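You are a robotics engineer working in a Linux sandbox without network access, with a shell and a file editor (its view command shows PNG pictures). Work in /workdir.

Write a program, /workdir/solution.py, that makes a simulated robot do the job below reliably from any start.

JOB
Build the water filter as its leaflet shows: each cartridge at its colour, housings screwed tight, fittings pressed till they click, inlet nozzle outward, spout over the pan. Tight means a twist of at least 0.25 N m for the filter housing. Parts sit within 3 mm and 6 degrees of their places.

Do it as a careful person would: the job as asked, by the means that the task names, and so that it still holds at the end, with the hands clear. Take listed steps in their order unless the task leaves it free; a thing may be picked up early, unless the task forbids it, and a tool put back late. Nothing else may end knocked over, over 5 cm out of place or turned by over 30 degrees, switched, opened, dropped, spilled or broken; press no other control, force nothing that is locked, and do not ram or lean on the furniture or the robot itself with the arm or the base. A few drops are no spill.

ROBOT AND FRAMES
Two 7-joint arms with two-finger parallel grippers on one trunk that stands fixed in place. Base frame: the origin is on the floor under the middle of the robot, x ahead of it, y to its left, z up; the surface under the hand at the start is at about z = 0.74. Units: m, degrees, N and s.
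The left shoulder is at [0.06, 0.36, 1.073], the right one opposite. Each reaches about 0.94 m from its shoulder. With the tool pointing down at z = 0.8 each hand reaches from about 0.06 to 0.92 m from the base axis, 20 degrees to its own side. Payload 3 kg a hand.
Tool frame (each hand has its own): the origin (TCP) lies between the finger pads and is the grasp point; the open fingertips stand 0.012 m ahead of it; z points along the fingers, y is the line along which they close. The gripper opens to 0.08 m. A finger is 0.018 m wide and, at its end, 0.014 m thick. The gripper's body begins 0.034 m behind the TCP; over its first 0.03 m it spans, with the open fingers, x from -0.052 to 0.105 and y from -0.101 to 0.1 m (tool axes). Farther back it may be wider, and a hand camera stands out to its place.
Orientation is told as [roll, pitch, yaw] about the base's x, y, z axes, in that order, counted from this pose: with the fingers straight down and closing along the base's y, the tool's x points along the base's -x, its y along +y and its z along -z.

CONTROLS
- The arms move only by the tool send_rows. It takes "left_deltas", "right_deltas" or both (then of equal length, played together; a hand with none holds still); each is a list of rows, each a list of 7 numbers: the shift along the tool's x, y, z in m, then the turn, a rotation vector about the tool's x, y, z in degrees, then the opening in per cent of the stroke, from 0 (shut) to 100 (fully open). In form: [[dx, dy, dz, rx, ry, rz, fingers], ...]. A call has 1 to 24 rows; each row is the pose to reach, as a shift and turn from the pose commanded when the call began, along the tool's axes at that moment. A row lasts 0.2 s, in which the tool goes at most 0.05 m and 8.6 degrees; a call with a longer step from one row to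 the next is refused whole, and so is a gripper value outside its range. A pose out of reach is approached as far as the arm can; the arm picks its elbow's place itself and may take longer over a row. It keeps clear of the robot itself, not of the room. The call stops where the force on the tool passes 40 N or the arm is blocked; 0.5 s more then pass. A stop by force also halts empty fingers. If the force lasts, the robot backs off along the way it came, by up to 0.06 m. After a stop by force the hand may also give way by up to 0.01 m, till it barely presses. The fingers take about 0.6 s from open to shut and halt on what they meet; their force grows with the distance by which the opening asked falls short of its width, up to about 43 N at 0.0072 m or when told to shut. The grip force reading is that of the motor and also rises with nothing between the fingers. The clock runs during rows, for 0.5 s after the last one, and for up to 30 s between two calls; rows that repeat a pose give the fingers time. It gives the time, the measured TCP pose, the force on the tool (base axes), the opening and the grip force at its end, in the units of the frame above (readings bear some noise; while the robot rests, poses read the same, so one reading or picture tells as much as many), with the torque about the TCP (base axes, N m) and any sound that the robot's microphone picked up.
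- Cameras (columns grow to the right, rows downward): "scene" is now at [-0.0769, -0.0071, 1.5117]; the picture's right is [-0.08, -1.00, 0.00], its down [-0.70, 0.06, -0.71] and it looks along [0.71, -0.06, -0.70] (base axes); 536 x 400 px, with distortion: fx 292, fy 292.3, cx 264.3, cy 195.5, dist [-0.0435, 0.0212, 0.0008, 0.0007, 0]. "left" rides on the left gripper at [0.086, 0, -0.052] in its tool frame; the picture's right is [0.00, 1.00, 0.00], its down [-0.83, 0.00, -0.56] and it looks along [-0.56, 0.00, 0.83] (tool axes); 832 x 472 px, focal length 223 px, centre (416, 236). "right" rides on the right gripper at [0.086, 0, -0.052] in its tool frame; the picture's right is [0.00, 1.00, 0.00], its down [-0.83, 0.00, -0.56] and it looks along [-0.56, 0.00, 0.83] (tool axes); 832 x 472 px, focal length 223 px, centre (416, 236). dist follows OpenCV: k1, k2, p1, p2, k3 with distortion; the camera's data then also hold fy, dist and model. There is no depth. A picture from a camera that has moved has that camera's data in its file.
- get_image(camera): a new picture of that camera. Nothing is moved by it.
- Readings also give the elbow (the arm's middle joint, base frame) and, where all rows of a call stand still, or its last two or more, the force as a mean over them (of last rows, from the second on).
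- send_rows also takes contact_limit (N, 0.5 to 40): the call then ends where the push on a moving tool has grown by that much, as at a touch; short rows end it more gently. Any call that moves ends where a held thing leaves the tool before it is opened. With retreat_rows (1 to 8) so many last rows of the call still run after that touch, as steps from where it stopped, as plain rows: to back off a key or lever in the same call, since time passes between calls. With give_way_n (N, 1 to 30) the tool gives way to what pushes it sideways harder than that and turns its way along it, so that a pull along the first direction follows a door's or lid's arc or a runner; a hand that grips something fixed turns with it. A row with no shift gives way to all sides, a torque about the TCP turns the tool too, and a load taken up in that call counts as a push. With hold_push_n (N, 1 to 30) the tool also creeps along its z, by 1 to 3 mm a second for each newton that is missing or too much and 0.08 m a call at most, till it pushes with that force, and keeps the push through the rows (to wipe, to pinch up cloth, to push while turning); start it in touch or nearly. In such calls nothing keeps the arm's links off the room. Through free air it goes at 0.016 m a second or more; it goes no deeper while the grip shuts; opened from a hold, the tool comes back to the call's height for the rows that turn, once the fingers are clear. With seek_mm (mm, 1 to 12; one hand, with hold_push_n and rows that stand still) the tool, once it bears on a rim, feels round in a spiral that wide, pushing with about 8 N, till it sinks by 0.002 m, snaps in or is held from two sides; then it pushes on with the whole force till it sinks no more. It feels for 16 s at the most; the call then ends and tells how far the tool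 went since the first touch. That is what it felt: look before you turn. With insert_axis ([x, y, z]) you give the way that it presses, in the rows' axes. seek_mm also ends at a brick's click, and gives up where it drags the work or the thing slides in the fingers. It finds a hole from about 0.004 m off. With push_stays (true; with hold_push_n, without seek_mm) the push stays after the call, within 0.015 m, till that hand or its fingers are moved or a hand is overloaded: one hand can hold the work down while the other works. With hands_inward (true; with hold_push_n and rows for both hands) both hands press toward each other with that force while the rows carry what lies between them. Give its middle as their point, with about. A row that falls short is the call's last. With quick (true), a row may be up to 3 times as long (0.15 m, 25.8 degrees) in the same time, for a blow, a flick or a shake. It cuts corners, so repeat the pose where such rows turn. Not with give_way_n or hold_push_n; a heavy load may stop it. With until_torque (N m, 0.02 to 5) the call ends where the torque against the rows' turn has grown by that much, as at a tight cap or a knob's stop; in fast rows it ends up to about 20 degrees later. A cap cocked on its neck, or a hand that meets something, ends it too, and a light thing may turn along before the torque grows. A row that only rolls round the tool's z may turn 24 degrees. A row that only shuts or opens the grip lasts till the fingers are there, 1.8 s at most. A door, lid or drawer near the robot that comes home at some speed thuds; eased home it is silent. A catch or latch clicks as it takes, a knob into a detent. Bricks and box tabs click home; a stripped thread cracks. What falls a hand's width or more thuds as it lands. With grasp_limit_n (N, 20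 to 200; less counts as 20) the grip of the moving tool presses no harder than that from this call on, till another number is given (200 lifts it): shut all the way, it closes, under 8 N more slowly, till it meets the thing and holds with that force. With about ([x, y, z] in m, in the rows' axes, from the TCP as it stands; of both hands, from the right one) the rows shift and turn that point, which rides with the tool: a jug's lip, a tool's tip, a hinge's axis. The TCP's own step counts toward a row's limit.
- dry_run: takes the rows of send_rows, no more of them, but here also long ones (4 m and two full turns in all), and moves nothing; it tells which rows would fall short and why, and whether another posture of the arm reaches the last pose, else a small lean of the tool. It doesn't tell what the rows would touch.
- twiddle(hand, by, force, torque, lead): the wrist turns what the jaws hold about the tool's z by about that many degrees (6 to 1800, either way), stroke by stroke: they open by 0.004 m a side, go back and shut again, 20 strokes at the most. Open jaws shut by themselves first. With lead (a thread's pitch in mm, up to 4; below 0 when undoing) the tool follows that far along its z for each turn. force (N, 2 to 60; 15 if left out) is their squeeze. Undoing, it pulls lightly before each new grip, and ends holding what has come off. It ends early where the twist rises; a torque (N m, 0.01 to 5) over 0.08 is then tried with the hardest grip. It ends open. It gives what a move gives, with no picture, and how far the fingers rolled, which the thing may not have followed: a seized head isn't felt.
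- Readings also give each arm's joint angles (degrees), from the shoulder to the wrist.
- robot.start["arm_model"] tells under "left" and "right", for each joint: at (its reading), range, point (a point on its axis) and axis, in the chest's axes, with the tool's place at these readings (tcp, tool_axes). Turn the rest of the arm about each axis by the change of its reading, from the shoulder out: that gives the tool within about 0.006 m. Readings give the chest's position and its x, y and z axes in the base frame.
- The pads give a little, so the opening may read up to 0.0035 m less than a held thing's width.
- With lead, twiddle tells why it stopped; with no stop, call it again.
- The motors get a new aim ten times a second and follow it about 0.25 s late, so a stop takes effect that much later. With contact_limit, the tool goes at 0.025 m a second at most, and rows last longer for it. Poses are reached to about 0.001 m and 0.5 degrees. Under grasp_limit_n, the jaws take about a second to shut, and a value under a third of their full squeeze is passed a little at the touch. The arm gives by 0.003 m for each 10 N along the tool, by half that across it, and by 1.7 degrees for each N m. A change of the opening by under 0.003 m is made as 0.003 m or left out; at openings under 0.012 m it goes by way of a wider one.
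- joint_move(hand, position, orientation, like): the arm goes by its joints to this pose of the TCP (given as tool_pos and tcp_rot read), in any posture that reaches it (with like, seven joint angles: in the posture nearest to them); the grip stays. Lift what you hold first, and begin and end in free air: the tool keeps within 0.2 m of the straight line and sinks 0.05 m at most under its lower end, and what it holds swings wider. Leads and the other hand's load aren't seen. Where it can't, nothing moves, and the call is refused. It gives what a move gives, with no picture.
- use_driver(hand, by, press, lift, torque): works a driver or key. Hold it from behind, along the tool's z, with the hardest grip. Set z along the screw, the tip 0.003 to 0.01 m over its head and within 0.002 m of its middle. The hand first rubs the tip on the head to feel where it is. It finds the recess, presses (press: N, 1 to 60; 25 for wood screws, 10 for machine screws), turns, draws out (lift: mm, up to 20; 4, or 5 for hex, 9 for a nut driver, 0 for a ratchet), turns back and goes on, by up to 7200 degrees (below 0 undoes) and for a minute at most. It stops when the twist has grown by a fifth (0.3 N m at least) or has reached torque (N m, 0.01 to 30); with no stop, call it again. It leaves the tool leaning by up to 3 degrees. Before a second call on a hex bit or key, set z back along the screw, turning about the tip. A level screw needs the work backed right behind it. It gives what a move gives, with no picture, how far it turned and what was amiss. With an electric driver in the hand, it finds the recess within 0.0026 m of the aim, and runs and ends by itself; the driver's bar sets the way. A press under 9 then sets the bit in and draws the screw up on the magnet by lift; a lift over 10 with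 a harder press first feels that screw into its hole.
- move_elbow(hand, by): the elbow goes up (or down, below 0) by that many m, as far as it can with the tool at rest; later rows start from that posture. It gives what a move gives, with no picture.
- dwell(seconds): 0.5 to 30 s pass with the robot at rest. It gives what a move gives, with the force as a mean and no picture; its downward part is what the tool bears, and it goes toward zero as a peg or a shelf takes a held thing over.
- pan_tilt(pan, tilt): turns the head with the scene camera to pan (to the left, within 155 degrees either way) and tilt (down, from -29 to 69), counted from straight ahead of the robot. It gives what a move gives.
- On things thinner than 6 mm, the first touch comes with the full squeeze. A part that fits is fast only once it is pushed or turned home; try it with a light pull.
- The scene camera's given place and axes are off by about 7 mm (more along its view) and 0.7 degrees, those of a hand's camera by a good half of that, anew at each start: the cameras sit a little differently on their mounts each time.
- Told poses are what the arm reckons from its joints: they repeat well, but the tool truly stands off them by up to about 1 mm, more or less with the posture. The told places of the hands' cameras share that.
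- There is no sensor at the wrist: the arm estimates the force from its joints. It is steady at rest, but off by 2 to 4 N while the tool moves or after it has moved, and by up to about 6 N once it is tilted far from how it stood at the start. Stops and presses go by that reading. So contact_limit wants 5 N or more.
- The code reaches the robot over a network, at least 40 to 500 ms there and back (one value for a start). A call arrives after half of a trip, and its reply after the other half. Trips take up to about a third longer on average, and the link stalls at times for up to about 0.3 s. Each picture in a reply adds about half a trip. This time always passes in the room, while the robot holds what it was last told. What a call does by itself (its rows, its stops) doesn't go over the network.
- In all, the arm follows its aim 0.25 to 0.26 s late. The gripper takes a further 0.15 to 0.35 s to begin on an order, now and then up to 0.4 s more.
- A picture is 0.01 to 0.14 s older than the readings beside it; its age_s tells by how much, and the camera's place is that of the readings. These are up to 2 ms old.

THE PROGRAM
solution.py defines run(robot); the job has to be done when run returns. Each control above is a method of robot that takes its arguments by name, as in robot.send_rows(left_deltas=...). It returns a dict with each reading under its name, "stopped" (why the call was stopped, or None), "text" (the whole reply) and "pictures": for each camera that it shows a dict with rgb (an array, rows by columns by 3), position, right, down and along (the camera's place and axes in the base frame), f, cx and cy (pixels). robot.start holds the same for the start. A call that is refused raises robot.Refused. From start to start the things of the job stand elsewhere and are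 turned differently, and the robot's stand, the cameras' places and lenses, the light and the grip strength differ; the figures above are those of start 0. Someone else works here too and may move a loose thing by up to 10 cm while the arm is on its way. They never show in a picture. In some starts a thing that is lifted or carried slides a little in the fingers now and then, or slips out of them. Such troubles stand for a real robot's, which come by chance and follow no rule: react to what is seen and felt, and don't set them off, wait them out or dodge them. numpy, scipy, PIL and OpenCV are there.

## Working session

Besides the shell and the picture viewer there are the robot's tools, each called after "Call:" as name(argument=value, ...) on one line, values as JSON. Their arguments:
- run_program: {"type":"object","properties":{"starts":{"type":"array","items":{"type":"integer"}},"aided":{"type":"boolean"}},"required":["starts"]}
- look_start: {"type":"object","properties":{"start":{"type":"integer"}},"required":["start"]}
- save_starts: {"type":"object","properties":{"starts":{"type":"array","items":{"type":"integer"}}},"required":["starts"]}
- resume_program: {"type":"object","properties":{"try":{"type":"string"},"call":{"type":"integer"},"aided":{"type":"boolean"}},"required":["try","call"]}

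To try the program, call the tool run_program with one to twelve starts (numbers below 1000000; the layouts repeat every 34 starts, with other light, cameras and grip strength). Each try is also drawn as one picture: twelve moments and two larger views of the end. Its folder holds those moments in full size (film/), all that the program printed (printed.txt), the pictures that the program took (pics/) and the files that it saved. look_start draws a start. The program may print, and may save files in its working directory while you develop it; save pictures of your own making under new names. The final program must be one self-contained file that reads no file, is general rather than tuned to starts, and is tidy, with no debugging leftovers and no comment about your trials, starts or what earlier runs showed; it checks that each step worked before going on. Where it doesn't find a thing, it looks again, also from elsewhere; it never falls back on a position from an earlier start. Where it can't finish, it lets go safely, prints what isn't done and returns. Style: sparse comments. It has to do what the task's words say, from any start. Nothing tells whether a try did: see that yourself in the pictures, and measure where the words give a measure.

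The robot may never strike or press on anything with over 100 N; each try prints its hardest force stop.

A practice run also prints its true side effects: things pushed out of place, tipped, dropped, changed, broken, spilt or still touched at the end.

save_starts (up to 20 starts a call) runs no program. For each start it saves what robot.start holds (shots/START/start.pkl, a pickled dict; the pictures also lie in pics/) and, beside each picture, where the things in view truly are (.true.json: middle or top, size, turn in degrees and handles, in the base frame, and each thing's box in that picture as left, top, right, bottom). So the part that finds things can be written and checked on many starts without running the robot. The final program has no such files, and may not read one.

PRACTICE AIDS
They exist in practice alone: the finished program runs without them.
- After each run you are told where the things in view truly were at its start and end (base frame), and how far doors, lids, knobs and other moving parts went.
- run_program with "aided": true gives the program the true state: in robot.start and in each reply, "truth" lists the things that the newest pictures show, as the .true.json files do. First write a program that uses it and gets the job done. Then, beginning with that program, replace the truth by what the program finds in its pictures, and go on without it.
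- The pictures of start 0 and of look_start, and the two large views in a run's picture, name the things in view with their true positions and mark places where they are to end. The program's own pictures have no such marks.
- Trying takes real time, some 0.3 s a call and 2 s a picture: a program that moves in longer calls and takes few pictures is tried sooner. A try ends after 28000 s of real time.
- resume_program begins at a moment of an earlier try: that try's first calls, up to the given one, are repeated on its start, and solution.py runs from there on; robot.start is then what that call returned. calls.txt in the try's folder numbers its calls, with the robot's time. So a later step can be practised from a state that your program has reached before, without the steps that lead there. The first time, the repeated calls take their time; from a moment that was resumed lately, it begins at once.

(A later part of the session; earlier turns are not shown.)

Call:
run_program(starts=[0], aided=true)

```text
start 0: the program ran to its end; ended at 24 s after 24 calls; force stops 0; side effects: none; picture: runs/002_start0/film.png
truly, at the start (base frame, m): sealing ring middle [0.633, 0.235, 0.76], turned -90.0 degrees; sediment cartridge middle [0.695, 0.223, 0.796], turned -84.0 degrees; sealing ring middle [0.633, 0.145, 0.76], turned -90.0 degrees; carbon cartridge middle [0.694, 0.144, 0.796], turned 2.0 degrees; sealing ring middle [0.728, -0.47, 0.76], turned -90.0 degrees; mineral cartridge middle [0.685, 0.294, 0.796], turned -90.0 degrees; inlet sieve middle [0.677, -0.45, 0.762], turned -178.0 degrees; drip pan middle [0.604, -0.427, 0.758], turned 17.0 degrees; drip grid middle [0.53, -0.245, 0.752], turned -112.0 degrees; spout collar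 middle [0.813, -0.435, 0.762], turned -90.0 degrees; filter housing middle [0.767, 0.296, 0.776], turned 18.0 degrees; filter housing middle [0.85, 0.171, 0.775], turned 0.0 degrees; filter housing middle [0.815, 0.084, 0.809], turned -90.0 degrees; link tube middle [0.846, -0.185, 0.756], turned -69.0 degrees; link tube middle [0.864, -0.242, 0.752], turned 165.0 degrees; inlet elbow middle [0.861, -0.385, 0.762], turned 30.0 degrees
truly, at the end (base frame, m): sealing ring middle [0.628, 0.257, 0.76], turned -89.0 degrees; sediment cartridge middle [0.69, 0.245, 0.796], turned -83.0 degrees; sealing ring middle [0.629, 0.167, 0.76], turned -89.0 degrees; carbon cartridge middle [0.69, 0.166, 0.796], turned 3.0 degrees; sealing ring middle [0.732, -0.447, 0.76], turned -89.0 degrees; mineral cartridge middle [0.679, 0.316, 0.796], turned -90.0 degrees; inlet sieve middle [0.681, -0.427, 0.762], turned -177.0 degrees; drip pan middle [0.607, -0.406, 0.758], turned 18.0 degrees; drip grid middle [0.53, -0.245, 0.752], turned -112.0 degrees; spout collar middle [0.816, -0.412, 0.762], turned -89.0 degrees; filter housing middle [0.764, 0.308, 0.777], turned -77.0 degrees; filter housing middle [0.845, 0.195, 0.775], turned 1.0 degrees; filter housing middle [0.812, 0.108, 0.809], turned -89.0 degrees; link tube middle [0.846, -0.161, 0.756], turned -68.0 degrees; link tube middle [0.863, -0.225, 0.752], turned 143.0 degrees; inlet elbow middle [0.866, -0.367, 0.755], turned 2.0 degrees
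8
left_grip_force: 0.0
left_joint angles: [9.1, -26.6, -7.2, 148.7, -3.8, 57.8, 4.7]
left_elbow: [-0.0049, 0.3809, 1.3919]
right_tool_pos: [0.6793, -0.3497, 0.8798]
right_tcp_rot: [0.1, 20.0, 0.2]
right_contact_force: [1.0, -1.2, -0.6]
right_ft_torque: [0.16, 0.39, 0.02]
right_finger_gap: 0.08
right_grip_force: 0.0
right_joint angles: [-27.3, 42.6, 35.2, 90.8, -22.2, 74.9, 14.2]
right_elbow: [0.3159, -0.4389, 1.26]
right joints allow a turn about the tool's z of: [120.0, -240.0]
chest position: [0.0001, -0.0004, 1.073]
chest axes: [[1.0, -0.0002, 0.0], [0.0002, 1.0, 0.0001], [0.0, -0.0001, 1.0]]
head pan, tilt: [-4.7, 44.7]
time_s: 21.8
left_tool_pos: [0.4495, 0.3503, 1.0498]
left_tcp_rot: [0.0, 0.0, 0.1]
left_contact_force: [0.6, 1.2, 0.6]
left_ft_torque: [-0.07, 0.11, 0.22]
left_finger_gap: 0.08
left_grip_force: 0.0
left_joint angles: [9.0, -26.6, -7.2, 148.7, -3.8, 57.8, 4.7]
left_elbow: [-0.0061, 0.3811, 1.392]
right_tool_pos: [0.7883, -0.3948, 0.8978]
right_tcp_rot: [0.1, 20.1, 0.1]
right_contact_force: [1.5, 0.1, -2.1]
right_ft_torque: [-0.04, 0.28, 0.05]
right_finger_gap: 0.08
right_grip_force: 0.0
right_joint angles: [-8.5, 72.3, 22.1, 27.0, -20.6, 102.6, 1.3]
right_elbow: [0.3851, -0.3771, 1.096]
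right hand out of reach, approached as far as the arm can: row 3 (row 3: the arm is stretched; short by 0.012 m and 0.0 degrees)
right joints allow a turn about the tool's z of: [120.0, -210.0]
chest position: [0.0001, 0.0, 1.073]
chest axes: [[1.0, 0.0001, 0.0], [-0.0001, 1.0, -0.0003], [0.0, 0.0003, 1.0]]
head pan, tilt: [-4.7, 44.7]
time_s: 23.5
left_tool_pos: [0.4501, 0.3494, 1.0502]
left_tcp_rot: [0.0, 0.0, 0.0]
left_contact_force: [-0.7, 0.9, 0.3]
left_ft_torque: [0.03, 0.05, 0.16]
left_finger_gap: 0.08
left_grip_force: 0.1
left_joint angles: [9.1, -26.5, -7.2, 148.6, -3.8, 57.8, 4.6]
left_elbow: [-0.0061, 0.3811, 1.392]
right_tool_pos: [0.7865, -0.2862, 0.9095]
right_tcp_rot: [-0.4, 19.6, -0.4]
right_contact_force: [2.0, -6.2, 0.9]
right_ft_torque: [0.24, 0.24, -0.08]
right_finger_gap: 0.0796
right_grip_force: 0.0
right_joint angles: [0.4, 72.8, 20.1, 23.9, -16.6, 104.0, 9.1]
right_elbow: [0.385, -0.3291, 1.092]
right hand out of reach, approached as far as the arm can: row 3 (row 3: the arm is stretched; short by 0.01 m and 0.0 degrees)
right joints allow a turn about the tool's z of: [110.0, -220.0]
chest position: [-0.0, -0.0004, 1.073]
chest axes: [[1.0, 0.0002, 0.0001], [-0.0002, 1.0, 0.0002], [0.0, -0.0002, 1.0]]
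head pan, tilt: [-4.7, 44.7]
```

```bash
cd /workdir/runs/002_start0; ls . pics film; cat calls.txt | cut -c1-200; head -c 6000 printed.txt
```

```text
.:
calls.txt
film
film.png
pics
printed.txt
solution.py

film:
00_0s.png
01_0s.png
02_5s.png
03_5s.png
04_11s.png
05_11s.png
06_16s.png
07_16s.png
08_22s.png
09_22s.png
10_24s.png
11_24s.png

pics:
000_left.json
000_left.png
000_right.json
000_right.png
000_scene.json
000_scene.png
003_right.json
003_right.png
006_right.json
006_right.png
008_right.json
008_right.png
010_right.json
010_right.png
013_right.json
013_right.png
015_right.json
015_right.png
019_right.json
019_right.png
021_right.json
021_right.png
023_right.json
023_right.png
026_right.json
026_right.png
028_right.json
028_right.png
1 1.8 s send_rows
2 3.8 s send_rows
3 3.8 s get_image
4 5.5 s send_rows
5 5.5 s get_image
6 7.3 s send_rows
7 7.4 s get_image
8 8.8 s send_rows
9 8.9 s get_image
10 10.7 s send_rows
11 10.8 s get_image
12 12.3 s send_rows
13 12.4 s get_image
14 14.4 s send_rows
15 16.3 s send_rows
16 16.4 s get_image
17 18.4 s send_rows
18 18.5 s get_image
19 20.0 s send_rows
20 20.1 s get_image
21 21.8 s send_rows
22 21.9 s get_image
23 23.5 s send_rows
24 23.6 s get_image
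[{'name': 'sealing ring', 'centre': [0.633, 0.235, 0.76], 'size': [0.054, 0.054, 0.004], 'yaw': -90.0, 'tilt': 0, 'foot_top_z': [0.758, 0.762]}, {'name': 'sediment cartridge', 'centre': [0.695, 0.223, 0.796], 'size': [0.032, 0.032, 0.095], 'yaw': -84.0, 'tilt': 0, 'foot_top_z': [0.749, 0.844]}, {'name': 'sealing ring', 'centre': [0.633, 0.145, 0.76], 'size': [0.054, 0.054, 0.004], 'yaw': -90.0, 'tilt': 0, 'foot_top_z': [0.758, 0.762]}, {'name': 'carbon cartridge', 'centre': [0.694, 0.144, 0.796], 'size': [0.032, 0.032, 0.095], 'yaw': 2.0, 'tilt': 0, 'foot_top_z': [0.749, 0.844]}, {'name': 'sealing ring', 'centre': [0.728, -0.47, 0.76], 'size': [0.054, 0.054, 0.004], 'yaw': -90.0, 'tilt': 0, 'foot_top_z': [0.758, 0.762]}, {'name': 'mineral cartridge', 'centre': [0.685, 0.294, 0.796], 'size': [0.032, 0.032, 0.095], 'yaw': -90.0, 'tilt': 0, 'foot_top_z': [0.749, 0.844]}, {'name': 'inlet sieve', 'centre': [0.677, -0.45, 0.762], 'size': [0.011, 0.011, 0.026], 'yaw': -178.0, 'tilt': 0, 'foot_top_z': [0.749, 0.775]}, {'name': 'drip pan', 'centre': [0.604, -0.427, 0.758], 'size': [0.056, 0.06, 0.018], 'yaw': 17.0, 'tilt': 0, 'foot_top_z': [0.749, 0.767]}, {'name': 'drip grid', 'centre': [0.53, -0.245, 0.752], 'size': [0.048, 0.052, 0.025], 'yaw': -112.0, 'tilt': 0, 'foot_top_z': [0.74, 0.765]}, {'name': 'spout collar', 'centre': [0.813, -0.435, 0.762], 'size': [0.033, 0.033, 0.009], 'yaw': -90.0, 'tilt': 0, 'foot_top_z': [0.758, 0.767]}, {'name': 'filter housing', 'centre': [0.767, 0.296, 0.776], 'size': [0.055, 0.055, 0.121], 'yaw': 18.0, 'tilt': 90, 'foot_top_z': [0.748, 0.804]}, {'name': 'filter housing', 'centre': [0.85, 0.171, 0.775], 'size': [0.055, 0.055, 0.121], 'yaw': 0.0, 'tilt': 88, 'foot_top_z': [0.745, 0.804]}, {'name': 'filter housing', 'centre': [0.815, 0.084, 0.809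], 'size': [0.055, 0.055, 0.121], 'yaw': -90.0, 'tilt': 0, 'foot_top_z': [0.749, 0.87]}, {'name': 'link tube', 'centre': [0.846, -0.185, 0.756], 'size': [0.051, 0.015, 0.031], 'yaw': -69.0, 'tilt': 90, 'foot_top_z': [0.749, 0.764]}, {'name': 'link tube', 'centre': [0.864, -0.242, 0.752], 'size': [0.051, 0.015, 0.031], 'yaw': 165.0, 'tilt': 90, 'foot_top_z': [0.738, 0.766]}, {'name': 'inlet elbow', 'centre': [0.861, -0.385, 0.762], 'size': [0.044, 0.027, 0.04], 'yaw': 30.0, 'tilt': 131, 'foot_top_z': [0.736, 0.788]}]
time_s: 1.8
left_tool_pos: [0.4492, 0.35, 1.05]
left_tcp_rot: [-0.2, 0.0, 0.0]
left_contact_force: [0.3, -0.9, -0.7]
left_ft_torque: [0.26, -0.01, 0.16]
left_finger_gap: 0.08
left_grip_force: 0.0
left_joint angles: [9.1, -26.8, -7.4, 148.9, -3.7, 57.7, 4.4]
left_elbow: [-0.0071, 0.3819, 1.3919]
right_tool_pos: [0.5054, -0.3582, 1.1072]
right_tcp_rot: [0.0, 0.0, 0.0]
right_contact_force: [0.8, -0.6, 0.3]
right_ft_torque: [0.06, 0.1, 0.14]
right_finger_gap: 0.08
right_grip_force: 0.1
right_joint angles: [0.4, -19.3, -0.1, 133.8, 0.0, 65.5, 0.2]
right_elbow: [0.0339, -0.36, 1.3991]
left joints allow a turn about the tool's z of: [260.0, -170.0]
chest position: [0.0002, -0.0005, 1.073]
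chest axes: [[1.0, 0.0001, -0.0001], [-0.0001, 1.0, 0.0002], [0.0001, -0.0002, 1.0]]
head pan, tilt: [-4.7, 44.7]
dict_keys(['stopped', 'text', 'time_s', 'left_tool_pos', 'left_tcp_rot', 'left_contact_force', 'left_ft_torque', 'left_finger_gap', 'left_grip_force', 'left_joint angles', 'left_elbow', 'right_tool_pos', 'right_tcp_rot', 'right_contact_force', 'right_ft_torque', 'right_finger_gap', 'right_grip_force', 'right_joint angles', 'right_elbow', "left joints allow a turn about the tool's z of", 'chest position', 'chest axes', 'head pan, tilt', 'truth', 'pictures']) dict_keys([])
time_s: 3.8
left_tool_pos: [0.4497, 0.3497, 1.05]
left_tcp_rot: [0.0, 0.0, 0.0]
left_contact_force: [0.0, -0.3, -0.7]
left_ft_torque: [0.12, 0.23, 0.32]
left_finger_gap: 0.08
left_grip_force: 0.0
left_joint angles: [9.1, -26.6, -7.2, 148.7, -3.9, 57.8, 4.7]
left_elbow: [-0.006, 0.3809, 1.3921]
right_tool_pos: [0.5991, -0.1002, 1.0499]
right_tcp_rot: [-0.3, -35.2, 0.2]
right_contact_force: [-1.5, 0.6, -0.9]
right_ft_torque: [-0.21, -0.19, 0.25]
right_finger_gap: 0.08
right_grip_force: 0.1
right_joint angles: [0.6, 0.5, 24.7, 131.0, -43.3, 21.6, 62.1]
right_elbow: [0.1379, -0.325, 1.388]
right joints allow a turn about the tool's z of: [50.0, -270.0]
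chest position: [-0.0001, -0.0004, 1.073]
chest axes: [[1.0, 0.0, 0.0002], [0.0, 1.0, 0.0001], [-0.0002, -0.0001, 1.0]]
head pan, tilt: [-4.7, 44.7]
taken
dict_keys(['stopped', 'text', 'taken', 'truth', 'pictures'])
time_s: 5.5
left_tool_pos: [0.4495, 0.3499, 1.0501]
left_tcp_rot: [0.0, 0.0, 0.0]
left_contact_force: [-0.2, 0.1, -0.5]
left_ft_torque: [-0.01, 0.04, 0.21]
left_finger_gap: 0.08
left_grip_force: 0.1
left_joint angles: [9.1, -26.6, -7.2, 148.7, -3.9, 57.8, 4.7]
left_elbow: [-0.006, 0.3809, 1.3921]
right_tool_pos: [0.7991, -0.0997, 1.0004]
right_tcp_rot: [-0.1, -44.6, 0.0]
right_contact_force: [-0.1, 0.2, 0.3]
right_ft_torque: [-0.13, 0.04, 0.02]
right_finger_gap: 0.08
right_grip_force: 0.0
right_joint angles: [5.7, 34.4, 14.7, 93.1, -65.6, 20.4, 71.2]
right_elbow: [0.3012, -0.3149, 1.289]
right joints allow a turn about the tool's z of: [130.0, -280.0]
chest position: [-0.0003, -0.0003, 1.073]
chest axes: [[1.0, 0.0, 0.0004], [0.0, 1.0, 0.0], [-0.0004, 0.0, 1.0]]
head pan, tilt: [-4.7, 44.7]
time_s: 7.3
left_tool_pos: [0.4499, 0.35, 1.0499]
left_tcp_rot: [0.0, 0.0, 0.0]
left_contact_force: [0.3, 0.6, -0.3]
left_ft_torque: [0.03, 0.18, 0.27]
left_finger_gap: 0.08
left_grip_force: 0.2
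left_joint angles: [9.1, -26.6, -7.3, 148.7, -3.8, 57.8, 4.7]
left_elbow: [-0.006, 0.3809, 1.3921]
right_tool_pos: [0.85, -0.0317, 0.9808]
right_tcp_rot: [0.0, -44.9, 0.0]
right_contact_force: [-0.5, -0.5, -0.9]
right_ft_torque: [-0.13, -0.01, 0.2]
right_finger_gap: 0.08
right_grip_force: 0.1
right_joint angles: [11.9, 49.7, 16.0, 71.2, -61.1, 28.1, 65.2]
right_elbow: [0.3411, -0.2771, 1.2169]
right joints allow a turn about the tool's z of: [110.0, -270.0]
chest position: [0.0001, -0.0003, 1.073]
chest axes: [[1.0, 0.
```

View /workdir/runs/002_start0/film.png

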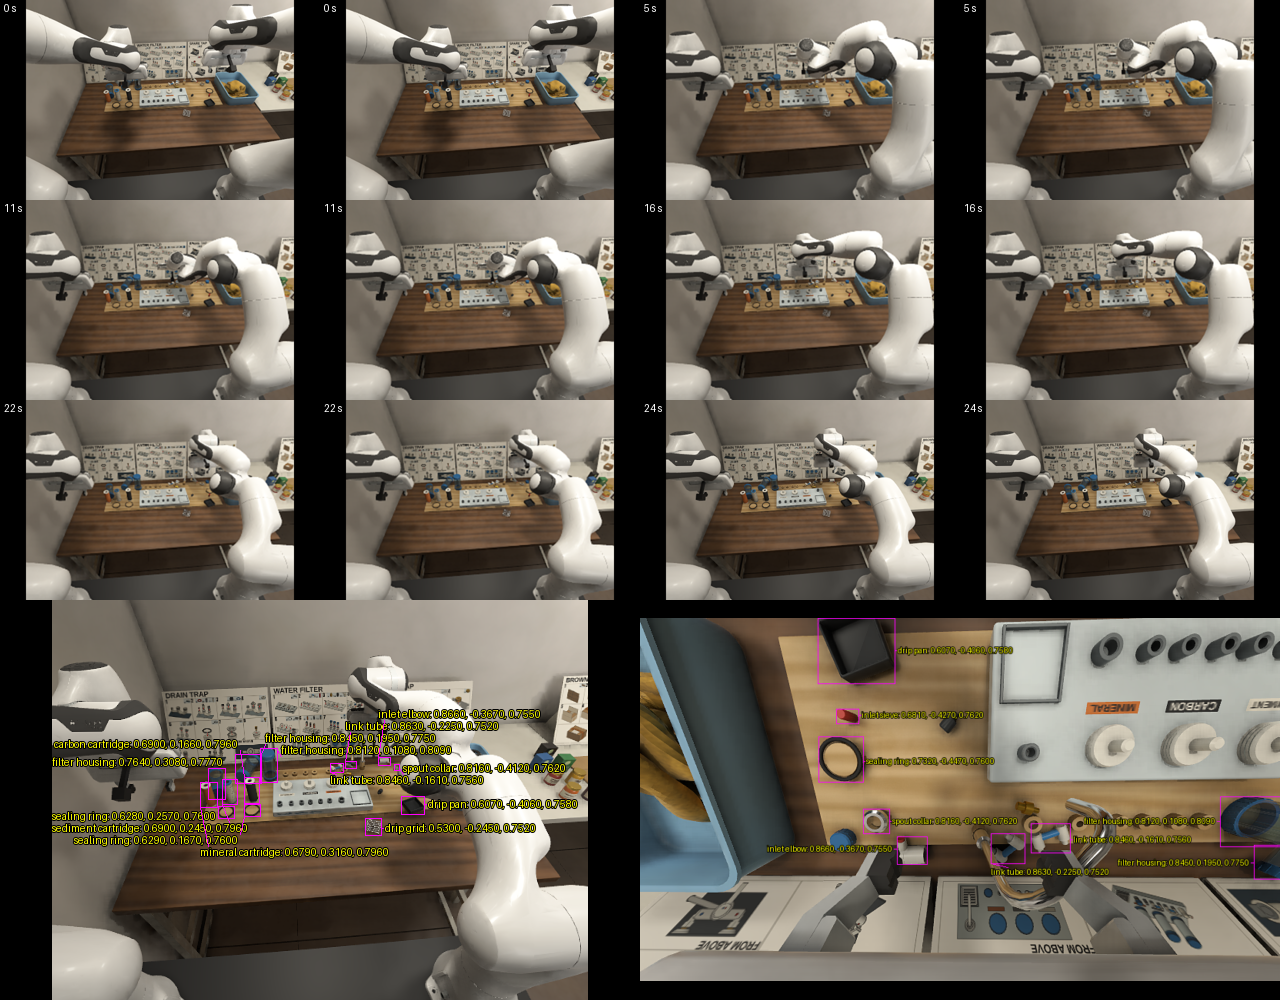

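```bash
cd /workdir/runs/002_start0/pics; python3 -c "
from PIL import Image
for n in ['006','008','010','013','015','019','021','023','026']:
    im=Image.open(n+'_right.png').rotate(180); im=im.resize((im.width*2,im.height*2),Image.LANCZOS); im.save('/tmp/l'+n+'.png')
"
```

```text
(no output)
```

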